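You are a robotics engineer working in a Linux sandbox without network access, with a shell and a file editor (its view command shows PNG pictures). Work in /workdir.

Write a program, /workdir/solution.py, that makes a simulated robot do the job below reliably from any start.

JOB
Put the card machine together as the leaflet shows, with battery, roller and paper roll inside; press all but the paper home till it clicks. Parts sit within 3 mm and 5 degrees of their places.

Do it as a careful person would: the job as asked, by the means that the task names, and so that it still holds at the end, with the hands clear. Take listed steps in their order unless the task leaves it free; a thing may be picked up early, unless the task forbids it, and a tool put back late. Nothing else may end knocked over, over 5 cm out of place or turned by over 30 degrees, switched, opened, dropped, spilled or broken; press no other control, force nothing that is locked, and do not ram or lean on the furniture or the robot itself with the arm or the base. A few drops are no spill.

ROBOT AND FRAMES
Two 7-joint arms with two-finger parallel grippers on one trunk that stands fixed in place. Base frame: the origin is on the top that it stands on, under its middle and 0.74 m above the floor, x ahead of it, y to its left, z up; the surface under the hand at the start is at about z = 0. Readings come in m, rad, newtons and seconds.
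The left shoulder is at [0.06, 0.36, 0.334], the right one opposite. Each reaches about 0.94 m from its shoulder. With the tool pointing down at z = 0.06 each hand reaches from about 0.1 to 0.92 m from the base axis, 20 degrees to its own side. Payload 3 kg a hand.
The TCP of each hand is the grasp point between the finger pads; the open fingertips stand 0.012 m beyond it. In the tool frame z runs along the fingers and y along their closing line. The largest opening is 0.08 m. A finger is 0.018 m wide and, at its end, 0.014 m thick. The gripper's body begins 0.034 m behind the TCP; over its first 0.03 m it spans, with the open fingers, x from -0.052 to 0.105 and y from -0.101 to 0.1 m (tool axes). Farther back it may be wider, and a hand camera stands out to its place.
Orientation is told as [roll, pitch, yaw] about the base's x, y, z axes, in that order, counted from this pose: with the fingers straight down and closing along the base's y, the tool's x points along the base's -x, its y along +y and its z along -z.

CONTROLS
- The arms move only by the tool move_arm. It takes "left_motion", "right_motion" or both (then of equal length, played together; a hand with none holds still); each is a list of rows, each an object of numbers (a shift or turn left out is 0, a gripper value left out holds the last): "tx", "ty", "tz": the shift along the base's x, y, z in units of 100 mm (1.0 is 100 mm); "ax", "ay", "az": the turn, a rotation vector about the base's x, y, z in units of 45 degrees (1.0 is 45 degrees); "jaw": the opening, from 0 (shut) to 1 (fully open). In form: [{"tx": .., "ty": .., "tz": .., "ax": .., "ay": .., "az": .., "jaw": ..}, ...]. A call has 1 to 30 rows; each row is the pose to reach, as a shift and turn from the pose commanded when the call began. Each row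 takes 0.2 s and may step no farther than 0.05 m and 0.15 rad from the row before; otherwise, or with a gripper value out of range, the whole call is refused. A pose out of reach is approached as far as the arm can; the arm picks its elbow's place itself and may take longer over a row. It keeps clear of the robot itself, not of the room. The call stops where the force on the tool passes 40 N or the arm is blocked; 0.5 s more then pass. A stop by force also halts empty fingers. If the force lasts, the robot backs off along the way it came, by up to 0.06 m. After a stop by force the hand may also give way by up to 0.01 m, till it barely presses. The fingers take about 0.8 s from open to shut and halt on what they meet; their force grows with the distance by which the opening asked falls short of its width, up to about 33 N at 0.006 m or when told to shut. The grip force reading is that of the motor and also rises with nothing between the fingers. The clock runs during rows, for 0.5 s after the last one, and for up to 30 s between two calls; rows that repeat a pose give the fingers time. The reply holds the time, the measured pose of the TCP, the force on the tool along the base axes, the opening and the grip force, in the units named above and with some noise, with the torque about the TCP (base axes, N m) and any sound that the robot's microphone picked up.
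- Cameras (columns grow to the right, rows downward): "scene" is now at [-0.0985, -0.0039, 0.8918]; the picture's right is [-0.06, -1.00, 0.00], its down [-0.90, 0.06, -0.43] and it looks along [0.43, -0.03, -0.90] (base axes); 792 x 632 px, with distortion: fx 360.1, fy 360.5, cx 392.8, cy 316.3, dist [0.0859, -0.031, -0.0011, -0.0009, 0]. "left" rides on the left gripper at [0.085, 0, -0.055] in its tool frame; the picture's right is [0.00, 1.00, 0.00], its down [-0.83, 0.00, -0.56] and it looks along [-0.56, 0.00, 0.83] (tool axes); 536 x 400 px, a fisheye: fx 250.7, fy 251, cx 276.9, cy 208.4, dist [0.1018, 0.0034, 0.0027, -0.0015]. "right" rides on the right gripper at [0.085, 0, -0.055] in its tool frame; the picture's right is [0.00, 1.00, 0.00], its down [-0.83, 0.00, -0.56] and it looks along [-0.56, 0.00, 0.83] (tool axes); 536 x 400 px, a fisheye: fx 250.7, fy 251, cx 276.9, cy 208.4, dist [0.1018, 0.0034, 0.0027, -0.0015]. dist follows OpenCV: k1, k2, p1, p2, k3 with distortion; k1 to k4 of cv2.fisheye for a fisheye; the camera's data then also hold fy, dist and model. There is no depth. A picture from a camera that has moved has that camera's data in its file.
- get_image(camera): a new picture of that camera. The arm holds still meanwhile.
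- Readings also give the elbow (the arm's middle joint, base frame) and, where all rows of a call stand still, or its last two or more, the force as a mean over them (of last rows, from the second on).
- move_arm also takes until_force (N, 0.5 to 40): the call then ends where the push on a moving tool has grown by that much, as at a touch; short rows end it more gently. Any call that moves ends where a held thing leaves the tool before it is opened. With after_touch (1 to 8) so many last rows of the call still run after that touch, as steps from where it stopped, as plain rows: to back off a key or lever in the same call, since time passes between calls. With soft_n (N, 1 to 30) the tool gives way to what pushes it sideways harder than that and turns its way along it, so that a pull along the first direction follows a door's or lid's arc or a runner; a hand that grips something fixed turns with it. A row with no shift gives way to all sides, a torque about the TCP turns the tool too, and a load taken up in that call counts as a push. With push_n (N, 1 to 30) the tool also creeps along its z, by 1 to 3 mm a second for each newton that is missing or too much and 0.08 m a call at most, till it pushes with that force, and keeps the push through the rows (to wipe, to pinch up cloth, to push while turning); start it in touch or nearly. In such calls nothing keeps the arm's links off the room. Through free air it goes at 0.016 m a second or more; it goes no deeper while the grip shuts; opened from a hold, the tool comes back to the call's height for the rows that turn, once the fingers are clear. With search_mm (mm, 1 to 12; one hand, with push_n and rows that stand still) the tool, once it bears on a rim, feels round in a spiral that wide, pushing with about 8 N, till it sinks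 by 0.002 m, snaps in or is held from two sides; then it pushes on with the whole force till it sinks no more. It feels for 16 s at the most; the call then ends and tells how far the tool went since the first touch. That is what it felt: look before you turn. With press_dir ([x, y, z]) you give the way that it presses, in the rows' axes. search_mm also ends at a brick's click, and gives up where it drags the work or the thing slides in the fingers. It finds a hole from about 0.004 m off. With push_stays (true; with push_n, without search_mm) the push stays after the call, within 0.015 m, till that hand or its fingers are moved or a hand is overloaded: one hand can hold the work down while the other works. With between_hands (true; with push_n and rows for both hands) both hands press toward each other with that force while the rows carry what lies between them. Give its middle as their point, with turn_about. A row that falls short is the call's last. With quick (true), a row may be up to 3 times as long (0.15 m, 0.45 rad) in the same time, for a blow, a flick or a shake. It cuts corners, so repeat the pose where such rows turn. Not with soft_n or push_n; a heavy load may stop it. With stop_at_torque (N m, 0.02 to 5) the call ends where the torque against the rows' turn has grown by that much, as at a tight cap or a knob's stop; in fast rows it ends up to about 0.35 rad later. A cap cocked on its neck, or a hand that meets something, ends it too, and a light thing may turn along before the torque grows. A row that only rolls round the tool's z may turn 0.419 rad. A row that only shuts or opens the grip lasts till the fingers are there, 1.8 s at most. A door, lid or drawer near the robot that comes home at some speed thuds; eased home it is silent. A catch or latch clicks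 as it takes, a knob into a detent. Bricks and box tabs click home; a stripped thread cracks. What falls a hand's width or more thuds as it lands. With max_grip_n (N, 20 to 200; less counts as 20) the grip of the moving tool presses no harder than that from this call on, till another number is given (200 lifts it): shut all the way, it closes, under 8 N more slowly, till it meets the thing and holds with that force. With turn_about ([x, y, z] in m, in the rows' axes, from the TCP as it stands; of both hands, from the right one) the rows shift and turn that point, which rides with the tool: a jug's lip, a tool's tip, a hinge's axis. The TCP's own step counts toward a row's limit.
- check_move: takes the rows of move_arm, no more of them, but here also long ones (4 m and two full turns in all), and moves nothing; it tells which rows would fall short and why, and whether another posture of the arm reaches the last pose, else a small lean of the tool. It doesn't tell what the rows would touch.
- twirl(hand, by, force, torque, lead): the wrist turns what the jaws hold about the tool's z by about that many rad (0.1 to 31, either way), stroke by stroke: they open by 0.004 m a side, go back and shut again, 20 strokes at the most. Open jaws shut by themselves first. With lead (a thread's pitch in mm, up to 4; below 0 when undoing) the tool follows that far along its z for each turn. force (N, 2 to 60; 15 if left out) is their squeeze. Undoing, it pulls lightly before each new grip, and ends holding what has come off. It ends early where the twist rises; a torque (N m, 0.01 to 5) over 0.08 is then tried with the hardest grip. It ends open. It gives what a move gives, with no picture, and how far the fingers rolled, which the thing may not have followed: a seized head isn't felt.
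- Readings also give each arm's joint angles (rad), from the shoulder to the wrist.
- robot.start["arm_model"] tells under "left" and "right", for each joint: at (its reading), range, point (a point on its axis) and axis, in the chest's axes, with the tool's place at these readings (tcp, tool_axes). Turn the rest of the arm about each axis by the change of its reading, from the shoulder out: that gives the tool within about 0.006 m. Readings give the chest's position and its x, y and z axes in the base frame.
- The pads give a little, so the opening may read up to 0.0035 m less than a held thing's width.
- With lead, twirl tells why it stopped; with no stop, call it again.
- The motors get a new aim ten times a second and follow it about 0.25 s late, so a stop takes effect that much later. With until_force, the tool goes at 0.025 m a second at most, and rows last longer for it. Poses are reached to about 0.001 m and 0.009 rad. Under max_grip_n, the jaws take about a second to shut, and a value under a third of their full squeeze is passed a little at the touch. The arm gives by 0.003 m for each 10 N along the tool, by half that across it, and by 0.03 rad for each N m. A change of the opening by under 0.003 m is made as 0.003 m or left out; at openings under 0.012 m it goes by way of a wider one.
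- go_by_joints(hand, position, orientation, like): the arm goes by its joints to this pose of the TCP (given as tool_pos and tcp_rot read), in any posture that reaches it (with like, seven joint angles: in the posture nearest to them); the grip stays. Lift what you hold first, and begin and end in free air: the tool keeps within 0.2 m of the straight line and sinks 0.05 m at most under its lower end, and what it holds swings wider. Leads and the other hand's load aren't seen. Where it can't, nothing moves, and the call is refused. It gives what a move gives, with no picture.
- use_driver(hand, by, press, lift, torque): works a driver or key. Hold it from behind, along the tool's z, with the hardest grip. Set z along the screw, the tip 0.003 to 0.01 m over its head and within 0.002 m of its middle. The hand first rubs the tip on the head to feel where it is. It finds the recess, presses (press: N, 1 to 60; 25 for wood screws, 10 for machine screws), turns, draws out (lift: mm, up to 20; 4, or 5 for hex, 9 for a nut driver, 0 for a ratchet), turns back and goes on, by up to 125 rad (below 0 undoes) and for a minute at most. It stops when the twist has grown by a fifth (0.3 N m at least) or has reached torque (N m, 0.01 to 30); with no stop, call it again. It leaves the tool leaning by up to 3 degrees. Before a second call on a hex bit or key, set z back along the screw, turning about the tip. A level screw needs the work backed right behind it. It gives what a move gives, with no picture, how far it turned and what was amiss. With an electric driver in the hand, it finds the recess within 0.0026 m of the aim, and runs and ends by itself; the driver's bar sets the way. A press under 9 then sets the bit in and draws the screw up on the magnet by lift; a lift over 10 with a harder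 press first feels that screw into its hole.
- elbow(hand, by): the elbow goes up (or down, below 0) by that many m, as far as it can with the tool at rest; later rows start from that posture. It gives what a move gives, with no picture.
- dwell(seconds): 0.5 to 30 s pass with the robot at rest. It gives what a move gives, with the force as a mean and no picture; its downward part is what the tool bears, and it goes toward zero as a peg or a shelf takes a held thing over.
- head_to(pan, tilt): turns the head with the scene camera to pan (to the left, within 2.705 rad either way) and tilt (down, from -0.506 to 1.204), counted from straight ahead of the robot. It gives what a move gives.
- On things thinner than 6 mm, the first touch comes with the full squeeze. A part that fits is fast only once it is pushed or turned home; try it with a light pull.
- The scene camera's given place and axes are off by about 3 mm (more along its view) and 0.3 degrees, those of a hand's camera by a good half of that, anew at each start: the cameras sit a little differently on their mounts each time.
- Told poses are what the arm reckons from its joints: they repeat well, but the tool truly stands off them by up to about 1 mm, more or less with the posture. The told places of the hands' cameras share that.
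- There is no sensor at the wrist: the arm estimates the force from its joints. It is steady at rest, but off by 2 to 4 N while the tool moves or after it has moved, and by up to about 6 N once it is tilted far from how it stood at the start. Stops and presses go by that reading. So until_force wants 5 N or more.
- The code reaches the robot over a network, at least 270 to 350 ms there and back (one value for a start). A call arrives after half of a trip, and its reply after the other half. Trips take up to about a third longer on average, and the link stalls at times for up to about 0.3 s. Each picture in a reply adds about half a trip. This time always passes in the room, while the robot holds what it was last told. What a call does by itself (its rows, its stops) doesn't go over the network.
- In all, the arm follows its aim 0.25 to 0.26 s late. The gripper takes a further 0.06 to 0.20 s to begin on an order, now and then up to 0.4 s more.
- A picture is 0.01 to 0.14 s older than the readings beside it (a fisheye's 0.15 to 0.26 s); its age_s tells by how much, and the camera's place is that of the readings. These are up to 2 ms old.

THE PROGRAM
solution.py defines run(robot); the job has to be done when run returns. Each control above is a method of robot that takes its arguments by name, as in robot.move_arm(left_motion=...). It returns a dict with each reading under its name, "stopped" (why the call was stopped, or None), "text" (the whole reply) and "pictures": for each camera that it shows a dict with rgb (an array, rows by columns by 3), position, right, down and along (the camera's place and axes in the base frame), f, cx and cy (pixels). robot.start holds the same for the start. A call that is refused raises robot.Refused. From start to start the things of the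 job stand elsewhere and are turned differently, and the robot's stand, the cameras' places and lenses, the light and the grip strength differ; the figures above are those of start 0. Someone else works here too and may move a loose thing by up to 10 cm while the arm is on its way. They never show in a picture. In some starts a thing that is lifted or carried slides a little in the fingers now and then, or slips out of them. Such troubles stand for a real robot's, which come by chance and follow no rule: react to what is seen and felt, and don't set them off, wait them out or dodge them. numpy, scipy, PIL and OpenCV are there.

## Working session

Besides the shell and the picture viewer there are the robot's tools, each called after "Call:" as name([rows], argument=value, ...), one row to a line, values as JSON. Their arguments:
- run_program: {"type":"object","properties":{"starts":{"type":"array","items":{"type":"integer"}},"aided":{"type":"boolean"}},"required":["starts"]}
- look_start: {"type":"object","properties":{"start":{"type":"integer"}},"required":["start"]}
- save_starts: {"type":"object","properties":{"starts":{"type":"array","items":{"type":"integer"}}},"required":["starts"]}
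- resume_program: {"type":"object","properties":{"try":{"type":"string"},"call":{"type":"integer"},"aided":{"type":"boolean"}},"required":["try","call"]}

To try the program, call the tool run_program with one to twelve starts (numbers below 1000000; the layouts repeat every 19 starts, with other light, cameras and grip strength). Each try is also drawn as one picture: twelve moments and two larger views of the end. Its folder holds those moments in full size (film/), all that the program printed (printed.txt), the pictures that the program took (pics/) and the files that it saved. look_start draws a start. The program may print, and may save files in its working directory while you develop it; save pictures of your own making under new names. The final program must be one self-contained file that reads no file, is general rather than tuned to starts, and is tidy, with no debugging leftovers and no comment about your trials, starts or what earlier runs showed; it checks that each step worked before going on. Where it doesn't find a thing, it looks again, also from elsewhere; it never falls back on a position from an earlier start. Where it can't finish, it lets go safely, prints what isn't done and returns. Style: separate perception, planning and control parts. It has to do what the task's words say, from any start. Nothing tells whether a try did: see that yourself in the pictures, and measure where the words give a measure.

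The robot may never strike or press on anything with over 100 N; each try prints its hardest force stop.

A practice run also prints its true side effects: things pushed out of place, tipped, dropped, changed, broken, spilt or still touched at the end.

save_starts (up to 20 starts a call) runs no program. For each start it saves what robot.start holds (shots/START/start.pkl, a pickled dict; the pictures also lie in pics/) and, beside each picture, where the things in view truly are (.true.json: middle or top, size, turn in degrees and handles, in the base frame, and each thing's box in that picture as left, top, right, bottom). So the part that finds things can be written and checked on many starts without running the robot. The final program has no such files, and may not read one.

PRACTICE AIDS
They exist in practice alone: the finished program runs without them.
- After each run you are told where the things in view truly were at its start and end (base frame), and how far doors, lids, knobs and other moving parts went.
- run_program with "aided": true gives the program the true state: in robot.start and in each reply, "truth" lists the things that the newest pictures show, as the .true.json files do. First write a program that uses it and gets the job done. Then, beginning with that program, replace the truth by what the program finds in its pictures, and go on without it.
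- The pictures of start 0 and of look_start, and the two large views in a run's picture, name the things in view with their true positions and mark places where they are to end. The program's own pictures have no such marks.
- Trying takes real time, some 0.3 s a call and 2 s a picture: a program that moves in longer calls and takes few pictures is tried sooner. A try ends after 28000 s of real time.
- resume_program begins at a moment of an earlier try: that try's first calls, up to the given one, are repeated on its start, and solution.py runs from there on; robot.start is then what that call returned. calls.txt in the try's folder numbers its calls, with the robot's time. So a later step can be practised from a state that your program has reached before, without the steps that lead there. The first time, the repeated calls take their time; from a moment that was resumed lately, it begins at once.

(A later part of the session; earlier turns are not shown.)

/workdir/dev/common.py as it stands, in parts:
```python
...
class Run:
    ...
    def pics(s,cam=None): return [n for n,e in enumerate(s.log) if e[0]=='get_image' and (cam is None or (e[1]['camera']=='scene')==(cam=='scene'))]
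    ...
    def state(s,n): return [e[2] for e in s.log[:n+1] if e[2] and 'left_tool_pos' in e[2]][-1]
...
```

View /workdir/v/a.png

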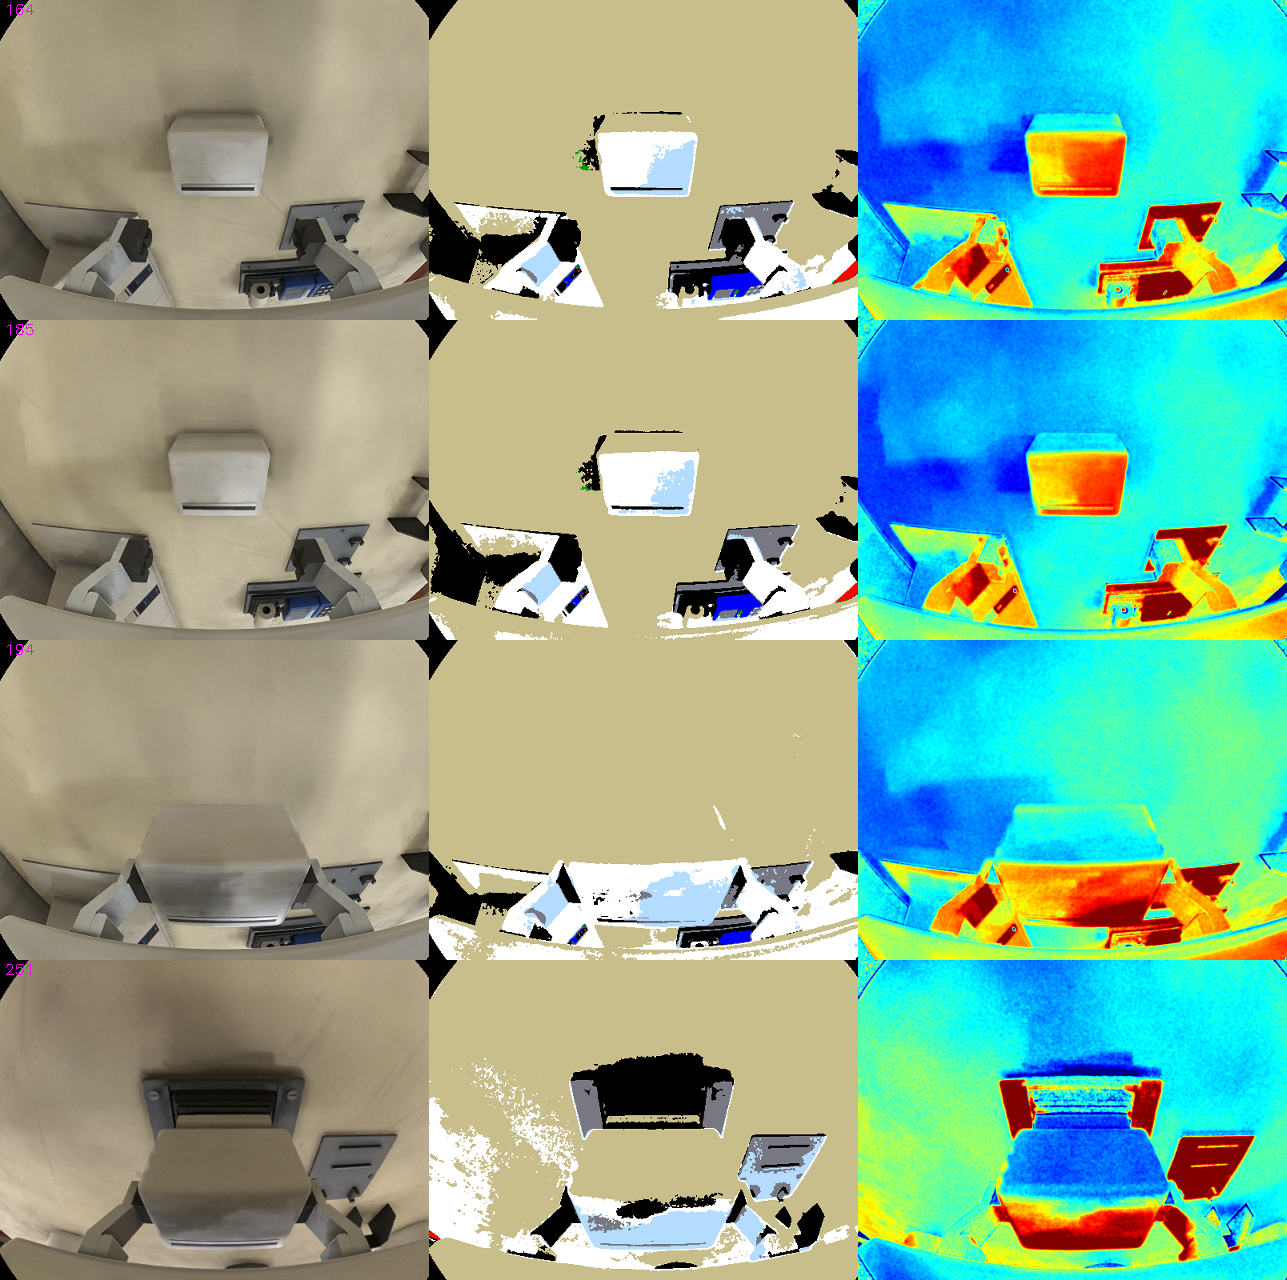

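```bash
cd /workdir/dev && python -c "
from common import *
R=Run('006')
for n in [0]+R.pics('scene')+[40,66,97,126,199,251,290]:
    st=R.state(n); print(n,np.array(st['left_joint angles']),np.array(st['left_elbow']),np.array(st['right_joint angles']),np.array(st['right_elbow']))
print(R.log[41][2]['text']); print(R.log[5][2])
"
```

```text
0 [-0.13 -0.15  0.01  2.44  0.    0.85 -0.12] [0.1  0.36 0.66] [ 0.45  0.11  0.07  2.03 -0.01  1.    0.53] [ 0.16 -0.3   0.64]
26 [-1.23 -0.52  0.29  2.49  0.15  1.16 -0.14] [0.05 0.27 0.65] [-1.04 -0.51  0.12  2.5   0.06  1.15 -0.07] [ 0.03 -0.28  0.65]
51 [-1.23 -0.52  0.28  2.49  0.15  1.16 -0.14] [0.05 0.27 0.65] [-2.67  1.2   2.15  2.42 -0.9   1.63  0.78] [-0.16 -0.55  0.49]
82 [-1.23 -0.52  0.28  2.49  0.15  1.16 -0.14] [0.05 0.27 0.65] [-2.68  1.18  2.15  2.41 -0.89  1.62  0.77] [-0.15 -0.54  0.5 ]
112 [-2.68  1.18  2.15  2.42 -0.89  1.62  0.77] [-0.16  0.54  0.49] [-2.68  1.18  2.15  2.41 -0.89  1.62  0.77] [-0.15 -0.54  0.5 ]
140 [-2.65  1.23  2.14  2.41 -0.92  1.66  0.79] [-0.16  0.56  0.48] [-2.68  1.18  2.15  2.41 -0.89  1.62  0.77] [-0.15 -0.54  0.5 ]
161 [-2.52  1.4   2.15  2.39 -1.02  1.82  0.88] [-0.15  0.59  0.43] [-2.68  1.18  2.15  2.41 -0.89  1.62  0.77] [-0.15 -0.54  0.5 ]
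182 [-2.52  1.41  2.15  2.38 -1.02  1.83  0.89] [-0.15  0.59  0.43] [-2.69  1.18  2.15  2.42 -0.89  1.62  0.77] [-0.16 -0.54  0.5 ]
236 [-2.52  1.41  2.15  2.38 -1.02  1.83  0.89] [-0.15  0.59  0.43] [-2.55  1.36  2.14  2.39 -1.    1.78  0.86] [-0.15 -0.58  0.44]
274 [-2.69  1.17  2.15  2.41 -0.88  1.62  0.76] [-0.16  0.54  0.5 ] [-2.55  1.36  2.14  2.39 -1.    1.78  0.86] [-0.15 -0.58  0.44]
40 [-1.23 -0.52  0.29  2.49  0.15  1.16 -0.14] [0.05 0.27 0.65] [-0.02  0.72  0.97  2.4  -1.15  0.62 -1.26] [ 0.3  -0.3   0.54]
66 [-1.23 -0.52  0.28  2.49  0.15  1.16 -0.14] [0.05 0.27 0.65] [-0.31  1.19  1.28  2.39 -1.5   1.1  -1.14] [ 0.37 -0.38  0.43]
97 [-0.53  0.8   1.16  2.55 -1.32  0.74 -1.41] [0.31 0.42 0.53] [-2.68  1.18  2.15  2.41 -0.89  1.62  0.77] [-0.15 -0.54  0.5 ]
126 [-0.54  0.89  1.14  2.46 -1.36  0.81  1.68] [0.33 0.43 0.51] [-2.68  1.18  2.15  2.41 -0.89  1.62  0.77] [-0.15 -0.54  0.5 ]
199 [-2.52  1.41  2.15  2.38 -1.02  1.83  0.89] [-0.15  0.59  0.43] [-0.41  1.21  1.33  2.21 -1.41  1.17  1.72] [ 0.37 -0.41  0.43]
251 [-0.75  1.33  1.41  2.44 -1.53  1.29 -1.49] [0.34 0.51 0.4 ] [-2.55  1.36  2.14  2.39 -1.    1.78  0.86] [-0.15 -0.58  0.44]
290 [-0.63  0.94  1.32  2.65 -1.43  0.91 -1.26] [0.32 0.45 0.5 ] [-2.56  1.36  2.14  2.39 -1.    1.78  0.86] [-0.15 -0.58  0.44]
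t: 102.4
left_tool_pos: [0.3, 0.6701, 0.3596]
left_tcp_rot: [0.004, 0.005, 0.903]
left_contact_force: [0.7, -0.1, -2.5]
left_ft_torque: [0.1, 0.02, -0.02]
left_finger_gap: 0.0799
left_finger_force: 0.2
left_joint angles: [-1.23, -0.52, 0.286, 2.494, 0.148, 1.159, -0.138]
left_elbow: [0.0518, 0.269, 0.648]
right_tool_pos: [0.2656, 0.0507, 0.038]
right_tcp_rot: [0.0, -0.007, -3.141]
right_contact_force: [0.2, -1.8, 0.6]
right_ft_torque: [0.25, -0.01, 0.09]
right_finger_gap: 0.0351
right_finger_force: 33.5
right_joint angles: [0.0, 0.724, 0.948, 2.398, -1.169, 0.62, -1.244]
right_elbow: [0.3049, -0.2929, 0.5389]
right joints allow a turn about the tool's z of: [4.887, -2.443]
chest position: [0.0002, -0.0, 0.3339]
chest axes: [[1.0, 0.0, 0.0], [0.0, 1.0, 0.0], [0.0, 0.0, 1.0]]
head pan, tilt: [-0.058, 1.1]
stopped in row 3 (right hand): the force on the tool changed by as much as was asked; the commanded pose now lies on the row's line, as far along as the tool got
{'stopped': None, 'text': 'every row is in reach', 'every row is in reach': '', 'truth': [{'name': 'thermal paper roll', 'centre': [0.376, 0.18, 0.015], 'size': [0.057, 0.03, 0.03], 'yaw': -158.0, 'tilt': 0, 'foot_top_z': [0.0, 0.03]}, {'name': 'card machine battery', 'centre': [0.438, -0.089, 0.006], 'size': [0.036, 0.05, 0.012], 'yaw': 121.0, 'tilt': 0, 'foot_top_z': [0.0, 0.012]}, {'name': 'card machine keypad', 'centre': [0.255, 0.184, 0.011], 'size': [0.06, 0.072, 0.022], 'yaw': -162.0, 'tilt': 0, 'foot_top_z': [0.0, 0.022]}, {'name': 'card machine screen', 'centre': [0.483, 0.214, 0.01], 'size': [0.06, 0.052, 0.02], 'yaw': 135.0, 'tilt': 0, 'foot_top_z': [0.0, 0.02]}, {'name': 'printer roller', 'centre': [0.473, 0.064, 0.004], 'size': [0.058, 0.009, 0.009], 'yaw': 112.0, 'tilt': 0, 'foot_top_z': [0.0, 0.009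]}, {'name': 'printer cover', 'centre': [0.448, -0.21, 0.02], 'size': [0.071, 0.058, 0.04], 'yaw': 178.0, 'tilt': 0, 'foot_top_z': [0.0, 0.04]}, {'name': 'privacy shield', 'centre': [0.208, -0.167, 0.022], 'size': [0.067, 0.06, 0.044], 'yaw': 86.0, 'tilt': 0, 'foot_top_z': [0.0, 0.044]}], 'pictures': {}}
```

```bash
cd /workdir && ls && cat build.sh && cat src/a_shapes.py
```

```text
build.sh
dev
pics
runs
shots
solution.py
src
start0
v
#!/bin/sh
cd /workdir
if [ "$1" = final ]; then cat src/[a-e]_*.py > solution.py; else cat src/[a-e]_*.py src/z_dev.py > solution.py; fi
python -c "import solution" && wc -l solution.py; rm -rf __pycache__
"""Assemble the card machine as its leaflet shows.

The file has five parts: the shapes of the things, perception (fitting those
shapes to pictures), planning (grasps and paths), control (driving one arm)
and the job itself.  Lengths are in metres, except in the tables of shapes,
which are in millimetres.  A pose is a 4 x 4 matrix.
"""
import itertools
from dataclasses import dataclass, field, replace
from functools import cached_property

import cv2
import numpy as np
from scipy.spatial import ConvexHull
from scipy.spatial.transform import Rotation

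MM = 0.001
X, Y, Z = np.eye(3)


# ============================================================================
# Shapes
# ============================================================================

def make_pose(position=(0, 0, 0), turn=(0, 0, 0)):
    """Pose from a position and a rotation vector or matrix."""
    pose = np.eye(4)
    turn = np.array(turn, float)
    pose[:3, :3] = turn if turn.ndim == 2 else Rotation.from_rotvec(turn).as_matrix()
    pose[:3, 3] = position
    return pose


def inverse(pose):
    return make_pose(-pose[:3, :3].T @ pose[:3, 3], pose[:3, :3].T)


def transform(pose, points):
    return np.asarray(points) @ pose[:3, :3].T + pose[:3, 3]


def shifted(pose, shift):
    return make_pose(pose[:3, 3] + shift, pose[:3, :3])


def distance(pose, other):
    return np.linalg.norm(pose[:3, 3] - other[:3, 3])


def unit(vectors):
    return vectors / np.maximum(np.linalg.norm(vectors, axis=-1, keepdims=True), 1e-12)


def wrap(angle):
    return (angle + np.pi) % (2 * np.pi) - np.pi


TABLE, WHITE, BLACK, GREY, BLUE, YELLOW, RED, GREEN, LIME, STEEL = range(10)


class Solid:
    """A convex piece of one colour, given by its corners in millimetres."""

    def __init__(self, corners, colour, traced=True):
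        self.corners = np.array(corners, float) * MM
        self.colour = colour
        self.traced = traced          # whether its outline is used for fitting

    @cached_property
    def planes(self):
        return np.unique(ConvexHull(self.corners).equations.round(7), axis=0)

    def gap(self, points):
        """Lower bound of the distance of each point; below zero inside."""
        return (points @ self.planes[:, :3].T + self.planes[:, 3]).max(axis=-1)

    def hit(self, origin, rays):
        """Distance along each unit ray to the solid, infinite for a miss."""
        depth = np.full(len(rays), np.inf)
        sight = unit(self.corners - origin)
        axis = unit(sight.mean(axis=0))
        cone = (sight @ axis).min()
        near = np.flatnonzero(rays @ axis >= (cone if cone > 0 else -1))
        slope = rays[near] @ self.planes[:, :3].T + 1e-12
        reach = -(self.planes[:, :3] @ origin + self.planes[:, 3]) / slope
        enter = np.where(slope < 0, reach, 0).max(axis=1)
        leave = np.where(slope > 0, reach, np.inf).min(axis=1)
        depth[near] = np.where(enter < leave, enter, np.inf)
        return depth


def box(xs, ys, zs, colour, traced=True):
    return Solid(list(itertools.product(xs, ys, zs)), colour, traced)


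def shell(size, radius, colour):
    """A centred box whose upper and upright edges are rounded."""
    a, b, c = np.array(size) / 2 - radius
    quarter = np.linspace(0, np.pi / 2, 4)
    levels = [(radius, -c - radius)] + [(radius * np.cos(e), c + radius * np.sin(e)) for e in quarter]
    return Solid([(i * (a + r * np.cos(t)), j * (b + r * np.sin(t)), z)
                  for r, z in levels for t in quarter for i in (-1, 1) for j in (-1, 1)], colour)


def rod(radius, ys, colour):
    """A cylinder along y."""
    around = np.linspace(0, 2 * np.pi, 32, endpoint=False)
    return Solid([(radius * np.cos(t), y, radius * np.sin(t)) for t in around for y in ys], colour)


def post(x, y, radius, zs, colour):
    """A rough upright cylinder."""
    around = np.linspace(0, 2 * np.pi, 12, endpoint=False)
    return Solid([(x + radius * np.cos(t), y + radius * np.sin(t), z) for t in around for z in zs],
                 colour, traced=False)


def prism(profile, ys, colour, traced=True):
    """A profile in x and z, drawn out along y."""
    return Solid([(x, y, z) for x, z in profile for y in ys], colour, traced)


@dataclass(frozen=True, eq=False)
class Part:
    """A loose part.  Its frame is at its middle and parallel to the machine's when seated."""
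    name: str
    size: np.ndarray
    shape: list
    seat: np.ndarray        # its middle in the machine's frame
    pinch: np.ndarray       # where the TCP belongs, in the part's frame
    entry: float            # height over the seat from which it can touch the machine
    round: bool = False     # a cylinder along y
    open_sided: bool = False    # only its two side walls can be gripped
    clicks: bool = True
    let_go: float = 0.0     # height over the seat at which the fingers must leave it


def mm(*values):
    return np.array(values, float) * MM


def keys():
    front_row = {-1: GREEN, 0: YELLOW, 1: RED}
    return [box(-25.8 + 11.83 * row + np.array([-4.7, 4.7]), 17 * column + np.array([-7.1, 7.1]),
                (10, 11.3), front_row[column] if row == 0 else BLACK)
            for row in range(5) for column in (-1, 0, 1)]


SHIELD_SIDE = [(-30, -22), (30, -22), (30, 22), (8, 22), (-30, 2.2)]

BATTERY = Part("battery", mm(50, 36, 12),
               [shell((50, 36, 12), 1.0, YELLOW), box((18.1, 25.2), (-14, 14), (5.9, 6.15), RED)],
               seat=mm(-56, 0, 26), pinch=mm(0, 0, 10.5), entry=0.003)
KEYPAD = Part("keypad", mm(72, 60, 20.3), [shell((72.1, 60, 20.3), 3.2, BLUE)] + keys(),
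              seat=mm(-56, 0, 26.1), pinch=mm(0, 0, 8), entry=0.016)
SCREEN = Part("screen", mm(52, 60, 20.2),
              [shell((52, 60, 20.2), 3.1, BLUE), box((-12.9, 21.9), (-24.9, 24.9), (10, 10.2), BLACK),
               box((-21.1, -16.7), (-12, 12), (10, 10.25), LIME)],
              seat=mm(7, 0, 26.1), pinch=mm(0, 0, 6), entry=0.020)
ROLLER = Part("roller", mm(9, 58, 9),
              [rod(4.5, (-23, 23), BLACK), rod(4.5, (-29, -23), WHITE), rod(4.5, (23, 29), WHITE)],
              seat=mm(45, 0, 24.5), pinch=mm(0, 0, 10), entry=0.007, round=True, let_go=0.005)
PAPER = Part("paper roll", mm(30, 57, 30), [rod(15, (-28.5, 28.5), WHITE), rod(6, (-28.7, 28.7), BLACK)],
             seat=mm(72, 0, 35), pinch=mm(0, 0, 5), entry=0.009, round=True, clicks=False)
COVER = Part("printer cover", mm(58, 71, 40),
             [shell((58, 71, 40), 3.5, WHITE), box((-20.4, -17.2), (-29, 29), (19.9, 20.2), BLACK),
              box((-17.2, -14.2), (-29, 29), (20, 21.2), WHITE, traced=False)],
             seat=mm(63, 0, 36), pinch=mm(0, 0, 10), entry=0.034)
SHIELD = Part("privacy shield", mm(60, 67, 44),
              [prism(SHIELD_SIDE, (-33.5, -31.1), BLACK), prism(SHIELD_SIDE, (31.1, 33.5), BLACK),
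               box((27.2, 30), (-31.1, 31.1), (-0.5, 22), BLACK)],
              seat=mm(-52, 0, 38), pinch=mm(6, 0, 8), entry=0.021, open_sided=True)
PARTS = [BATTERY, KEYPAD, SCREEN, ROLLER, PAPER, COVER, SHIELD]      # in the leaflet's order

# The body in its nest: origin on the table under its middle, x toward the printer.
MACHINE = [
    box((-100, 100), (-60, 60), (0, 5.1), GREY),
    box((-97.5, 97.5), (-40.5, 40.5), (5, 12), GREY, traced=False),
    box((-93, 93), (-36, 36), (12, 16), BLACK, traced=False),
    box((-89, -23), (-27, 27), (16, 20), BLACK, traced=False),
    box((37, 89), (-32.5, 32.5), (16, 26), BLACK, traced=False),
    box((-16, 30), (-27, 27), (16, 20), GREEN, traced=False),
    box((-5.1, 9.2), (6, 20.2), (20, 20.6), BLACK),
    box((-8, 1.1), (-11.1, -2), (20, 20.6), BLACK),
    box((19.15, 24.15), (-16.15, 16.15), (20, 21), WHITE),
] + [box((-37.3, -32), (y - 2.1, y + 2.1), (20, 20.2), YELLOW) for y in (-7.05, 0, 7.05)]

# The fixed rest beside the nest, with room for the saddles on it.
REST = [box((-50, 50), (-45, 45), (0, 3), GREY), box((-46, -26), (-27, 27), (3, 14), GREY, traced=False),
        box((11, 42), (-26, 26), (3, 7), GREY, traced=False)]

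# The leaflet leans back: origin under the middle of its lower edge, x away from the reader.
LEAFLET = [prism([(0, 0), (145, 265), (149, 263), (4, 0)], (-210, 210), WHITE)]
LEAFLET_ROOM = [prism([(-3, 0), (140, 268), (155, 268), (196, 0)], (-212, 212), WHITE)]

# The part of the table where things can lie, as spans of x and y in the base frame.
BENCH = mm((-40, 700), (-535, 535))

# The camera mast and the feet of the arms, in the base frame.
STAND = [post(0, 0, 52, (0, 90), BLACK), box((-60, 78), (-26, 26), (85, 112), BLACK, traced=False),
         prism([(-60, 110), (25, 110), (-15, 400), (-70, 400)], (-15, 15), BLACK, traced=False)]
for side in (-360, 360):
    STAND += [post(60, side, 78, (0, 340), WHITE),
              box((-95, 70), (side - 100, side + 100), (0, 60), WHITE, traced=False)]

# For each joint of an arm, half the length of its housing and the housing's radius.
KNUCKLES = mm((0, 70), (75, 70), (0, 75), (70, 70), (0, 125), (75, 70), (40, 80))

# One finger with its pad's face at y = 0, and the gripper's body, in the tool frame.
FINGER = [box((-9, 9), (0, 9.5), (-7, 10), BLACK), box((-9, 9), (9.5, 14.5), (-7, 10), STEEL),
          Solid([(x, y, z) for x in (-10, 10)
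                 for y, z in ((8, -7), (14.5, -7), (27, -22), (27, -36), (11, -36))], STEEL, traced=False)]
PALM = [box((-24, 24), (-102, 102), (-100, -36), STEEL, traced=False)]


def gripper(tool, gap):
    """The gripper as a list of (shape, pose)."""
    return [(FINGER, tool @ make_pose(gap / 2 * Y)), (FINGER, tool @ make_pose(-gap / 2 * Y, np.pi * Z)),
            (PALM, tool)]


def limbs(model, angles, chest):
    """The links of an arm at these joint angles, as a shape in the base frame."""
    ball = unit(np.array(list(itertools.product((-1, 0, 1), repeat=3)), float))
    pose, knuckles = make_pose(chest), []
    for at, angle, point, axis, (length, radius) in zip(
            model["at"], angles, np.array(model["point"]), np.array(model["axis"]), KNUCKLES):
        knuckles.append(np.vstack([transform(pose, point + end * axis) + radius * ball for end in (-length, length)]))
        pose = pose @ make_pose(point, (angle - at) * axis) @ make_pose(-point)
    tool = pose @ make_pose(model["tcp"], np.transpose(model["tool_axes"]))
    knuckles.append(transform(tool, box((-52, 110), (-102, 102), (-100, 12), WHITE).corners))
    return [Solid(np.vstack(ends) / MM, WHITE, traced=False) for ends in zip(knuckles, knuckles[1:])]


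def tool_pose(stance):
    """Pose of the tool from a stance: x, y, z, roll, pitch, yaw."""
    return make_pose(stance[:3], Rotation.from_euler("xyz", stance[3:]).as_matrix() * [-1, 1, -1])


def stance_of(tool, near_yaw):
    """The stance of a tool pose, its yaw counted on from near_yaw."""
    roll, pitch, yaw = Rotation.from_matrix(tool[:3, :3] * [-1, 1, -1]).as_euler("xyz")
    return np.array([*tool[:3, 3], roll, pitch, near_yaw + wrap(yaw - near_yaw)])
```

```bash
cd /workdir && cat src/b_view.py && cat src/c_find.py
```

```text
# ============================================================================
# Perception
# ============================================================================

# For each colour the mean and spread of lightness, redness and blueness, relative to the table.
TONES = {
    TABLE: ((-0.12, 0.000, -0.001), (0.20, 0.006, 0.009)),
    WHITE: ((-0.08, -0.008, 0.034), (0.27, 0.007, 0.013)),
    BLACK: ((-1.35, -0.004, 0.020), (0.33, 0.015, 0.030)),
    GREY: ((-0.58, -0.018, 0.058), (0.21, 0.008, 0.015)),
    BLUE: ((-0.80, -0.072, 0.235), (0.32, 0.024, 0.055)),
    YELLOW: ((-0.45, 0.055, -0.270), (0.30, 0.020, 0.065)),
    RED: ((-0.68, 0.300, -0.160), (0.27, 0.090, 0.075)),
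    GREEN: ((-0.75, -0.160, 0.008), (0.35, 0.055, 0.028)),
    LIME: ((-0.30, -0.070, -0.220), (0.27, 0.020, 0.065)),
    STEEL: ((-0.15, -0.015, 0.050), (0.30, 0.008, 0.016)),
}
STRONG = 3.0        # the most that one pixel can count for or against a colour


def told_pose(picture):
    axes = np.array([picture[name] for name in ("right", "down", "along")]).T
    return make_pose(picture["position"], Rotation.from_matrix(axes).as_matrix())


def grow(mask, pixels):
    return cv2.dilate(mask.astype(np.uint8), np.ones((2 * pixels + 1,) * 2, np.uint8)) > 0


class View:
    """One picture with its camera.  A scene is a list of (shape, pose)."""

    def __init__(self, picture, correction=np.eye(4), hiding=()):
        self.hiding = [(STAND, np.eye(4)), *hiding]         # the robot, where it blocks the sight
        self.rgb = picture["rgb"].astype(np.float32)
        self.height, self.width = self.rgb.shape[:2]
        self.focal = np.array([picture["f"], picture.get("fy", picture["f"])])
        self.centre = np.array([picture["cx"], picture["cy"]])
        self.dist = np.array(picture.get("dist", np.zeros(5)), float)
        self.fisheye = picture.get("model") == "fisheye"
        self.pose = told_pose(picture) @ correction
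        self.eye = self.pose[:3, 3]

    def project(self, points):
        x, y, z = np.moveaxis((points - self.eye) @ self.pose[:3, :3], -1, 0)
        k = self.dist
        if self.fisheye:
            r = np.hypot(x, y) + 1e-12
            t = np.arctan2(r, z)
            scale = t * np.polyval([k[3], k[2], k[1], k[0], 1], np.minimum(t * t, 2.5)) / r
            u, v = x * scale, y * scale
        else:
            x, y = x / np.maximum(z, 1e-3), y / np.maximum(z, 1e-3)
            rr = np.minimum(x * x + y * y, 2.5)
            scale = np.polyval([k[4], k[1], k[0], 1], rr)
            u = x * scale + 2 * k[2] * x * y + k[3] * (rr + 2 * x * x)
            v = y * scale + k[2] * (rr + 2 * y * y) + 2 * k[3] * x * y
        return np.stack([u, v], axis=-1) * self.focal + self.centre

    def rays(self, pixels):
        plane = ((np.reshape(pixels, (-1, 2)) - self.centre) / self.focal).astype(float)
        if self.fisheye:
            angles = np.linspace(0, 1.55, 600)
            radii = angles * np.polyval([*self.dist[3::-1], 1], angles ** 2)
            t = np.interp(np.linalg.norm(plane, axis=1), radii, angles)[:, None]
            local = np.hstack([unit(plane) * np.sin(t), np.cos(t)])
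        else:
            straight = cv2.undistortPoints(plane[:, None], np.eye(3), self.dist)[:, 0]
            local = unit(np.column_stack([straight, np.ones(len(straight))]))
        return local @ self.pose[:3, :3].T

    def on_plane(self, pixels, point, normal=Z):
        """Where the rays of these pixels meet a plane."""
        rays = self.rays(pixels)
        return self.eye + rays * (((point - self.eye) @ normal) / (rays @ normal + 1e-12))[:, None]

    def shows(self, pixels, margin=3):
        """Whether pixels lie in the picture, and off a fisheye's dark corners."""
        inside = ((pixels >= margin) & (pixels < np.array([self.width, self.height]) - margin)).all(axis=-1)
        if self.fisheye:
            inside &= np.linalg.norm((pixels - self.centre) / self.focal, axis=-1) < 1.12
        return inside

    def cast(self, pixels, scene):
        """For each pixel the depth and colour of the nearest solid, and its thing's index (-1: none)."""
        rays = self.rays(pixels)
        depth = np.full(len(rays), np.inf)
        colour = np.full(len(rays), TABLE)
        owner = np.full(len(rays), -1)
        for index, (shape, pose) in enumerate(scene):
            origin, local = transform(inverse(pose), self.eye), rays @ pose[:3, :3]
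            for solid in shape:
                reach = solid.hit(origin, local)
                nearer = reach < depth
                depth[nearer], colour[nearer], owner[nearer] = reach[nearer], solid.colour, index
        return depth, colour, owner

    def grid(self, step):
        return np.stack(np.meshgrid(np.arange(0, self.width, step), np.arange(0, self.height, step)), axis=-1)

    def on_bench(self, pixels):
        """Whether these pixels look at the part of the table where things can lie."""
        places = self.on_plane(pixels, np.zeros(3))[:, :2]
        inside = (self.rays(pixels)[:, 2] < 0) & ((places > BENCH[:, 0]) & (places < BENCH[:, 1])).all(axis=1)
        return inside.reshape(pixels.shape[:-1]) & self.shows(pixels, 0)

    @cached_property
    def balanced(self):
        """The picture in units of the table's colour, which evens out light and camera."""
        pixels = self.grid(4)
        seen = cv2.blur(self.rgb, (3, 3))[::4, ::4]
        red, green, blue = np.moveaxis(seen, -1, 0)
        beige = (green > 70) & (red > 0.93 * green) & (red < 1.35 * green)
        beige &= (blue > 0.55 * green) & (blue < 0.95 * green)
        if (beige & self.on_bench(pixels)).sum() > 200:
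            beige &= self.on_bench(pixels)
        if not beige.any():
            return self.rgb / 170
        table = seen[beige]
        warmth = table[:, 2] / table[:, 1]
        table = table[warmth <= np.percentile(warmth, 25) + 0.04]
        table = table[table[:, 1] >= np.median(table[:, 1])]
        return self.rgb / np.median(table, axis=0).astype(np.float32)

    @cached_property
    def tones(self):
        """Lightness, redness and blueness of each pixel."""
        red, green, blue = np.moveaxis(cv2.GaussianBlur(self.balanced, (0, 0), 0.7), -1, 0)
        total = red + green + blue + 0.3
        return np.stack([np.log(total / 3.3), (red - green) / total, (blue - (red + green) / 2) / total], -1)

    @cached_property
    def likeness(self):
        """How well each pixel suits each colour, as a logarithm; one layer a colour."""
        layers = [-4 * np.log1p((((self.tones - mean) / spread) ** 2).sum(axis=-1) / 5)
                  for mean, spread in TONES.values()]
        return np.array(layers, np.float32)

    @cached_property
    def membership(self):
        return np.exp(0.7 * (self.likeness - self.likeness.max(axis=0)))

    def pixel_size(self, point):
        return np.linalg.norm(point - self.eye, axis=-1) / self.focal[0]


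@dataclass
class Match:
    pose: np.ndarray
    merit: float            # how well the picture bears it out, 1 at best


def best_of(matches):
    return max(matches, key=lambda match: match.merit, default=Match(np.eye(4), 0.0))


class Finder:
    """Coarse search: slides drawings of a shape over what the known things leave unexplained."""

    def __init__(self, view, hiding, ground, step):
        self.view, self.step = view, step
        self.pixels = view.grid(step)
        self.likeness = view.likeness[:, ::step, ::step]
        self.background = np.maximum(self.likeness[TABLE], self.likeness.max(axis=0) - 1.3 * STRONG)
        self.open = view.on_bench(self.pixels)
        for thing in hiding + view.hiding:
            self.open &= ~grow(self.paint(*thing) != TABLE, 1)
        for thing in ground:
            self.explain(*thing)

    def window(self, shape, pose, margin):
        """Grid corner and pixels of a rectangle round the shape."""
        cells = self.view.project(transform(pose, np.vstack([solid.corners for solid in shape]))) / self.step
        limit = np.array(self.open.shape[::-1])
        margin += np.ptp(cells, axis=0).max() / 12
        low = np.clip(cells.min(axis=0) - margin, -40, limit).astype(int)
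        high = np.clip(cells.max(axis=0) + margin + 1, low + 1, limit + 40).astype(int)
        return low, self.step * np.stack(np.meshgrid(*map(np.arange, low, high)), axis=-1)

    def draw(self, shape, pose):
        corner, pixels = self.window(shape, pose, 4)
        return corner, self.view.cast(pixels, [(shape, pose)])[1].reshape(pixels.shape[:2])

    def paint(self, shape, pose):
        corner, colours = self.draw(shape, pose)
        return cut(colours.astype(np.uint8), -corner, self.open.shape)

    def explain(self, shape, pose):
        """Count this thing as background from now on."""
        colours = self.paint(shape, pose)
        for colour in np.unique(colours):
            near = grow(colours == colour, 2)
            self.background[near] = np.maximum(self.background, self.likeness[colour])[near]

    def evidence(self, colour):
        return np.clip(self.likeness[colour] - self.background, -STRONG, STRONG) / STRONG * self.open

    def spots(self, colour, height, size, count):
        """Places over the bench where a patch of this colour and size stands out, the clearest first."""
        cell = size / 12
        places = np.stack(np.meshgrid(*(np.arange(*span, cell) for span in BENCH), [height]), axis=-1)[:, :, 0]
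        layer = cv2.remap(np.maximum(self.evidence(colour), 0).astype(np.float32),
                          (self.view.project(places) / self.step).astype(np.float32), None, cv2.INTER_LINEAR)
        peak = cv2.GaussianBlur(layer, (0, 0), 5) - cv2.GaussianBlur(layer, (0, 0), 10)
        tops = (peak == cv2.dilate(peak, np.ones((13, 13), np.uint8))) & (peak > 0.012)
        return places[tops][np.argsort(-peak[tops])[:count]]

    def best(self, shape, poses, reach, normal=Z):
        """The best match among the poses, each free to slide by reach in a plane."""
        evidence = {solid.colour: self.evidence(solid.colour) for solid in shape}
        spill = np.maximum(evidence[shape[0].colour], 0)
        best, most = None, -np.inf
        for pose in poses:
            middle = pose[:3, 3]
            cell = self.step * self.view.pixel_size(middle)
            slide = int(reach / cell) + 1
            corner, colours = self.draw(shape, pose)
            inside = colours != TABLE
            size = np.array(colours.shape) + 2 * slide

            def total(layer, mask):
                return cv2.matchTemplate(cut(layer.astype(np.float32), corner - slide, size),
                                         mask.astype(np.float32), cv2.TM_CCORR)

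            score = sum(total(layer, colours == colour) for colour, layer in evidence.items())
            score -= total(spill, grow(inside, 3) & ~grow(inside, 1))
            _, top, _, at = cv2.minMaxLoc(score)
            if top * cell ** 2 > most:
                most, offset = top * cell ** 2, np.array(at) - slide
                visible = (cut(self.open.astype(np.uint8), corner + offset, inside.shape) * inside).sum()
                place = self.view.on_plane(self.view.project(middle) + offset * self.step, middle, normal)[0]
                best = Match(make_pose(place, pose[:3, :3]), top / max(visible, 0.7 * inside.sum(), 1))
        return best


def cut(layer, corner, size):
    """A rectangle of a layer, zero where it lies outside."""
    shift = np.array([[1, 0, -corner[0]], [0, 1, -corner[1]]], float)
    return cv2.warpAffine(layer, shift, (int(size[1]), int(size[0])), flags=cv2.INTER_NEAREST)


@dataclass
class Outline:
    """Points on the visible colour borders of a shape."""
    points: np.ndarray
    normals: np.ndarray     # in the picture, pointing outward
    inner: np.ndarray       # colour inside
    outer: np.ndarray       # colour outside, or -1 where the background shows


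def trace(view, shape, pose, scene):
    """The outline of a shape as this view should see it among the things of the scene."""
    points, normals, inner = [], [], []
    for solid in (solid for solid in shape if solid.traced):
        corners = transform(pose, solid.corners)
        sight = unit(corners - view.eye)
        ahead = unit(sight.mean(axis=0))
        across = unit(np.cross(view.pose[:3, 1], ahead))
        flat = sight @ np.array([across, np.cross(ahead, across)]).T / np.maximum(sight @ ahead, 0.02)[:, None]
        ring = cv2.convexHull((1000 * flat).astype(np.float32), returnPoints=False)[:, 0]
        ring = corners[np.append(ring, ring[0])]
        sides = np.diff(ring, axis=0)
        run = np.append(0, np.cumsum(np.linalg.norm(sides, axis=1)))
        spacing = view.pixel_size(ring.mean(axis=0)) * (3 if view.fisheye else 1.5)
        marks = np.arange(spacing / 2, run[-1], spacing)
        index = np.searchsorted(run, marks) - 1
        along = unit(sides[index])
        on_ring = ring[index] + along * (marks - run[index])[:, None]
        tangent = unit(view.project(on_ring + 1e-4 * along) - view.project(on_ring))
        points.append(on_ring)
        normals.append(tangent[:, ::-1] * [1, -1])
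        inner.append(np.full(len(marks), solid.colour))
    points, normals, inner = map(np.concatenate, (points, normals, inner))
    pixels = view.project(points)
    probes = np.stack([pixels - 1.5 * normals, pixels + 0.7 * normals, pixels + 2.5 * normals])
    depth, colour, owner = (values.reshape(3, -1) for values in view.cast(probes, [(shape, pose)] + scene))
    clear = depth[1:].min(axis=0) > np.linalg.norm(points - view.eye, axis=1) - 0.002 - 5 * view.pixel_size(points)
    keep = view.shows(pixels, 5) & clear & (owner[0] == 0) & (colour[0] == inner) & (colour[1:] != inner).all(axis=0)
    return Outline(points[keep], normals[keep], inner[keep], np.where(owner[2] == 0, colour[2], -1)[keep])


def find_borders(view, outline, reach):
    """For each outline point, how many pixels outward its border lies, and how surely."""
    side = 5                                    # half pixels from a border to its two colours
    offsets = np.arange(-2 * reach - side, 2 * reach + side + 1) / 2
    lines = view.project(outline.points)[:, None] + offsets[:, None] * outline.normals[:, None]
    sideways = outline.normals[:, None, ::-1] * [1, -1]
    profile = sum(cv2.remap(view.balanced, (lines + k * sideways).astype(np.float32), None, cv2.INTER_CUBIC,
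                            borderMode=cv2.BORDER_REPLICATE) for k in (-1.2, 0, 1.2)) / 3
    grey = profile.mean(axis=-1, keepdims=True)
    profile = cv2.GaussianBlur(grey + 2.5 * (profile - grey), (9, 1), 1.4)
    slope = np.linalg.norm(np.gradient(profile, axis=1), axis=-1)
    before, here, after = (slope[:, side + k:len(offsets) - side + k] for k in (-1, 0, 1))

    columns, rows = np.moveaxis(np.clip(lines.round(), 0, [view.width - 1, view.height - 1]).astype(int), -1, 0)
    own = view.membership[outline.inner[:, None], rows, columns]
    other = np.where(outline.outer[:, None] >= 0, view.membership[outline.outer[:, None], rows, columns], 1 - own)
    fitting = (own[:, :-2 * side] + 0.03) * (other[:, 2 * side:] + 0.1)
    score = fitting * here / (here + 0.03) * ((here >= before) & (here > after))
    best = (score * np.exp(-0.5 * (offsets[side:-side] / reach) ** 2)).argmax(axis=1)
    before, here, after, score = (values[np.arange(len(best)), best] for values in (before, here, after, score))
    vertex = 0.25 * (after - before) / np.maximum(2 * here - before - after, 1e-6)
    return offsets[side + best] + np.clip(vertex, -0.25, 0.25), score


def nudged(pose, twist):
    """The pose after a small shift and turn in its own frame."""
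    return pose @ make_pose(twist[:3], twist[3:])


def measure(view, shape, pose, scene, reach):
    """Offsets of a shape's borders in a view, their sureness, and how each moves with the pose."""
    outline = trace(view, shape, pose, scene + view.hiding)
    if len(outline.points) == 0:
        return np.zeros(0), np.zeros(0), np.zeros((0, 6))
    local = transform(inverse(pose), outline.points)
    moved = np.array([view.project(transform(nudged(pose, 1e-5 * e), local)) for e in np.eye(6)])
    jacobian = ((moved - view.project(outline.points)) * outline.normals).sum(axis=-1).T / 1e-5
    return *find_borders(view, outline, reach), jacobian


def fit(views, shape, pose, scene, freedom, reaches=(8, 4, 2, 2)):
    """Refine a pose on the borders in some views.

    freedom is how far it may be off along and about its own axes.
    Gives the pose and the share of its outline that the pictures bear out.
    """
    twist, support = np.zeros(6), 0.0
    stiffness = np.diag(10 / np.array(freedom) ** 2)
    for reach in reaches:
        measured = [measure(view, shape, nudged(pose, twist), scene, reach) for view in views]
        offset, sureness, jacobian = map(np.concatenate, zip(*measured))
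        if len(offset) < 12:
            return Match(pose, 0.0)
        step = np.zeros(6)
        for tolerance in np.geomspace(reach, max(0.6, reach / 6), 8):
            weight = sureness / (1 + ((offset - jacobian @ step) / tolerance) ** 2) ** 2
            weighted = jacobian.T * weight
            step = np.linalg.solve(weighted @ jacobian + stiffness, weighted @ offset - stiffness @ twist)
        twist += step
        support = np.mean((np.abs(offset - jacobian @ step) < 1.0) & (sureness > 0.04))
    return Match(nudged(pose, twist), support)


# How far a first guess may be off: shifts along, then turns about, the thing's own axes.
ON_TABLE = (0.01, 0.01, 0.0002, 0.002, 0.002, 0.15)
IN_NEST = (0.005, 0.005, 0.002, 0.006, 0.006, 0.03)
IN_FINGERS = (0.005, 0.002, 0.003, 0.005, 0.1, 0.02)
IN_SEAT = (0.003, 0.003, 0.002, 0.05, 0.05, 0.05)
ANYHOW = (0.02, 0.02, 0.02, 0.4, 0.4, 0.4)

FOUND = 0.2             # least merit of a thing that was searched for
BORNE_OUT = 0.5         # least merit of a fit
BOLDEST_FIRST = [COVER, KEYPAD, SCREEN, BATTERY, SHIELD, PAPER, ROLLER]


@dataclass
class World:
    """What has been seen so far."""
    machine: np.ndarray = None
    rest: np.ndarray = None
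    leaflet: np.ndarray = None
    loose: dict = field(default_factory=dict)       # part: pose
    seated: list = field(default_factory=list)
    assembly: list = field(default_factory=MACHINE.copy)

    def seat(self, part):
        self.loose.pop(part, None)
        self.seated.append(part)
        self.assembly += [Solid((solid.corners + part.seat) / MM, solid.colour, solid.traced and not part.round)
                          for solid in part.shape]

    def shift(self, error):
        self.rest, self.leaflet = (pose if pose is None else error @ pose for pose in (self.rest, self.leaflet))
        self.loose = {part: error @ pose for part, pose in self.loose.items()}

    def seat_pose(self, part, height=0.0):
        return self.machine @ make_pose(part.seat + height * Z)

    def backdrop(self):
        return [(LEAFLET_ROOM, self.leaflet)] if self.leaflet is not None else []

    def fixtures(self):
        return [thing for thing in ((self.assembly, self.machine), (REST, self.rest)) if thing[1] is not None]

    def scene(self, without=None):
        others = [(part.shape, pose) for part, pose in self.loose.items() if part is not without]
        return self.backdrop() + self.fixtures() + others


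def heading(pose):
    return np.arctan2(pose[1, 0], pose[0, 0])


def headings(place, degrees):
    return [make_pose(place, np.radians(yaw) * Z) for yaw in degrees]


def find_flat(finder, shape, poses, reach, scene=()):
    """The best of some rough poses on the table, refined and turned the right way round."""
    rough = finder.best(shape, poses, reach)
    if rough.merit < FOUND / 2:
        return Match(rough.pose, 0.0)
    views = [finder.view]
    fine = fit(views, shape, rough.pose, [*scene], ON_TABLE, (8, 4, 2) if finder.view.fisheye else (3, 2))
    if finder.view.fisheye:
        fine = best_of([fine, fit(views, shape, fine.pose @ make_pose(turn=np.pi * Z), [*scene], ON_TABLE, (3, 2))])
    return Match(fine.pose, rough.merit * fine.merit)


def find_leaflet(view, world):
    finder = Finder(view, [], [], 3)
    for spot in finder.spots(WHITE, 0.03, 0.25, 1):
        rough = finder.best(LEAFLET, headings(spot * [1, 1, 0] - 0.06 * X, range(-32, 33, 4)), 0.12)
        turned = [rough.pose @ pose for pose in headings((0, 0, 0), range(-4, 5, 2))]
        match = find_flat(finder, LEAFLET, turned, 0.03)
        if match.merit > FOUND:
            world.leaflet = match.pose


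def find_fixtures(view, world):
    """Find the machine by its green board, and the grey rest near it."""
    finder = Finder(view, world.backdrop(), [], 1)
    machine = best_of(find_flat(finder, MACHINE, headings(spot * [1, 1, 0], range(0, 360, 10)), 0.02)
                      for spot in finder.spots(GREEN, 0.02, 0.05, 2))
    if machine.merit < 2 * FOUND:
        return
    world.machine = machine.pose
    finder.explain(MACHINE, machine.pose)
    rest = best_of(find_flat(finder, REST, [make_pose(spot * [1, 1, 0], machine.pose[:3, :3])], 0.03)
                   for spot in finder.spots(GREY, 0.003, 0.09, 2))
    if rest.merit > FOUND:
        world.rest = rest.pose


def find_parts(view, world):
    """Note where the loose parts in this view lie.  Gives the merit of each one found."""
    finder = Finder(view, world.backdrop(), world.fixtures(), 2 if view.fisheye else 1)
    merits = {}
    for part in (part for part in BOLDEST_FIRST if part not in world.seated):
        matches = []
        for spot in finder.spots(part.shape[0].colour, part.size[2] / 2, 0.055, 4):
            if view.fisheye and np.linalg.norm(spot - view.eye) > 1.7 * view.eye[2]:
                continue
            match = find_flat(finder, part.shape, headings(spot, range(0, 180 if part.round else 360, 15)), 0.03,
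                              world.backdrop() + [(other.shape, world.loose[other]) for other in merits])
            if part in world.loose and distance(match.pose, world.loose[part]) > 0.13:
                match.merit /= 2
            matches.append(match)
        match = best_of(matches)
        if match.merit > FOUND:
            merits[part], world.loose[part] = match.merit, match.pose
            finder.explain(part.shape, match.pose)
    return merits


def freedom_of(part, freedom):
    """A round part's turn about its own axis does not show."""
    return np.array(freedom) * [1, 1, 1, 1, 0.001 if part.round else 1, 1]


def fit_perched(views, part, rough, scene):
    """The pose of a part that may lie on something, from views at different places."""
    sight = rough[:3, 3] - views[0].eye
    leans = [0 * X, 0.25 * X, -0.25 * X] + ([] if part.round else [0.25 * Y, -0.25 * Y])
    freedom = freedom_of(part, ANYHOW)
    match = best_of(fit(views, part.shape, shifted(rough, sight * rise / sight[2]) @ make_pose(turn=lean),
                        [], freedom, (10, 5, 3))
                    for rise in np.arange(0, 0.045, 0.01) for lean in leans)
    return fit(views, part.shape, match.pose, scene, freedom, (3, 2))


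def fit_held(view, part, guess):
    """The pose of the part between the fingers, in which it may have slid or swung."""
    freedom = freedom_of(part, IN_FINGERS)
    match = fit([view], part.shape, guess, [], freedom)
    if match.merit > 0.8:
        return match
    swings = [0] if part.round else [0, -0.2, 0.2, -0.45, 0.45]
    slid = best_of(fit([view], part.shape, guess @ make_pose(mm(x, 0, z), swing * Y), [], freedom, (8, 4, 2))
                   for x in (0, -6, 6) for z in (0, -6) for swing in swings)
    slid = fit([view], part.shape, slid.pose, [], freedom, (3, 2))
    return slid if slid.merit > match.merit + 0.05 else match


def fit_seated(view, part, seat, world):
    """The pose of a part that should lie in its seat."""
    neighbours = [(other.shape, seat @ make_pose(other.seat - part.seat)) for other in world.seated]
    return fit([view], part.shape, seat, neighbours, freedom_of(part, IN_SEAT))


def is_near(part, seat, pose, shift, turn):
    twist = Rotation.from_matrix((inverse(seat) @ pose)[:3, :3]).as_rotvec() * [1, not part.round, 1]
    return distance(seat, pose) < shift and np.linalg.norm(twist) < turn


def mean_pose(poses):
    poses = np.array(poses)
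    return make_pose(poses[:, :3, 3].mean(axis=0), Rotation.from_matrix(poses[:, :3, :3]).mean().as_matrix())


def levelled(pose):
    return make_pose(pose[:3, 3] * [1, 1, 0], heading(pose) * Z)


def calibrate(cameras, sightings):
    """The machine's true pose and a hand camera's correction, from sightings half a turn apart."""
    machine = levelled(mean_pose(sightings))
    return machine, mean_pose([inverse(camera) @ machine @ inverse(seen) @ camera
                               for camera, seen in zip(cameras, sightings)])
```

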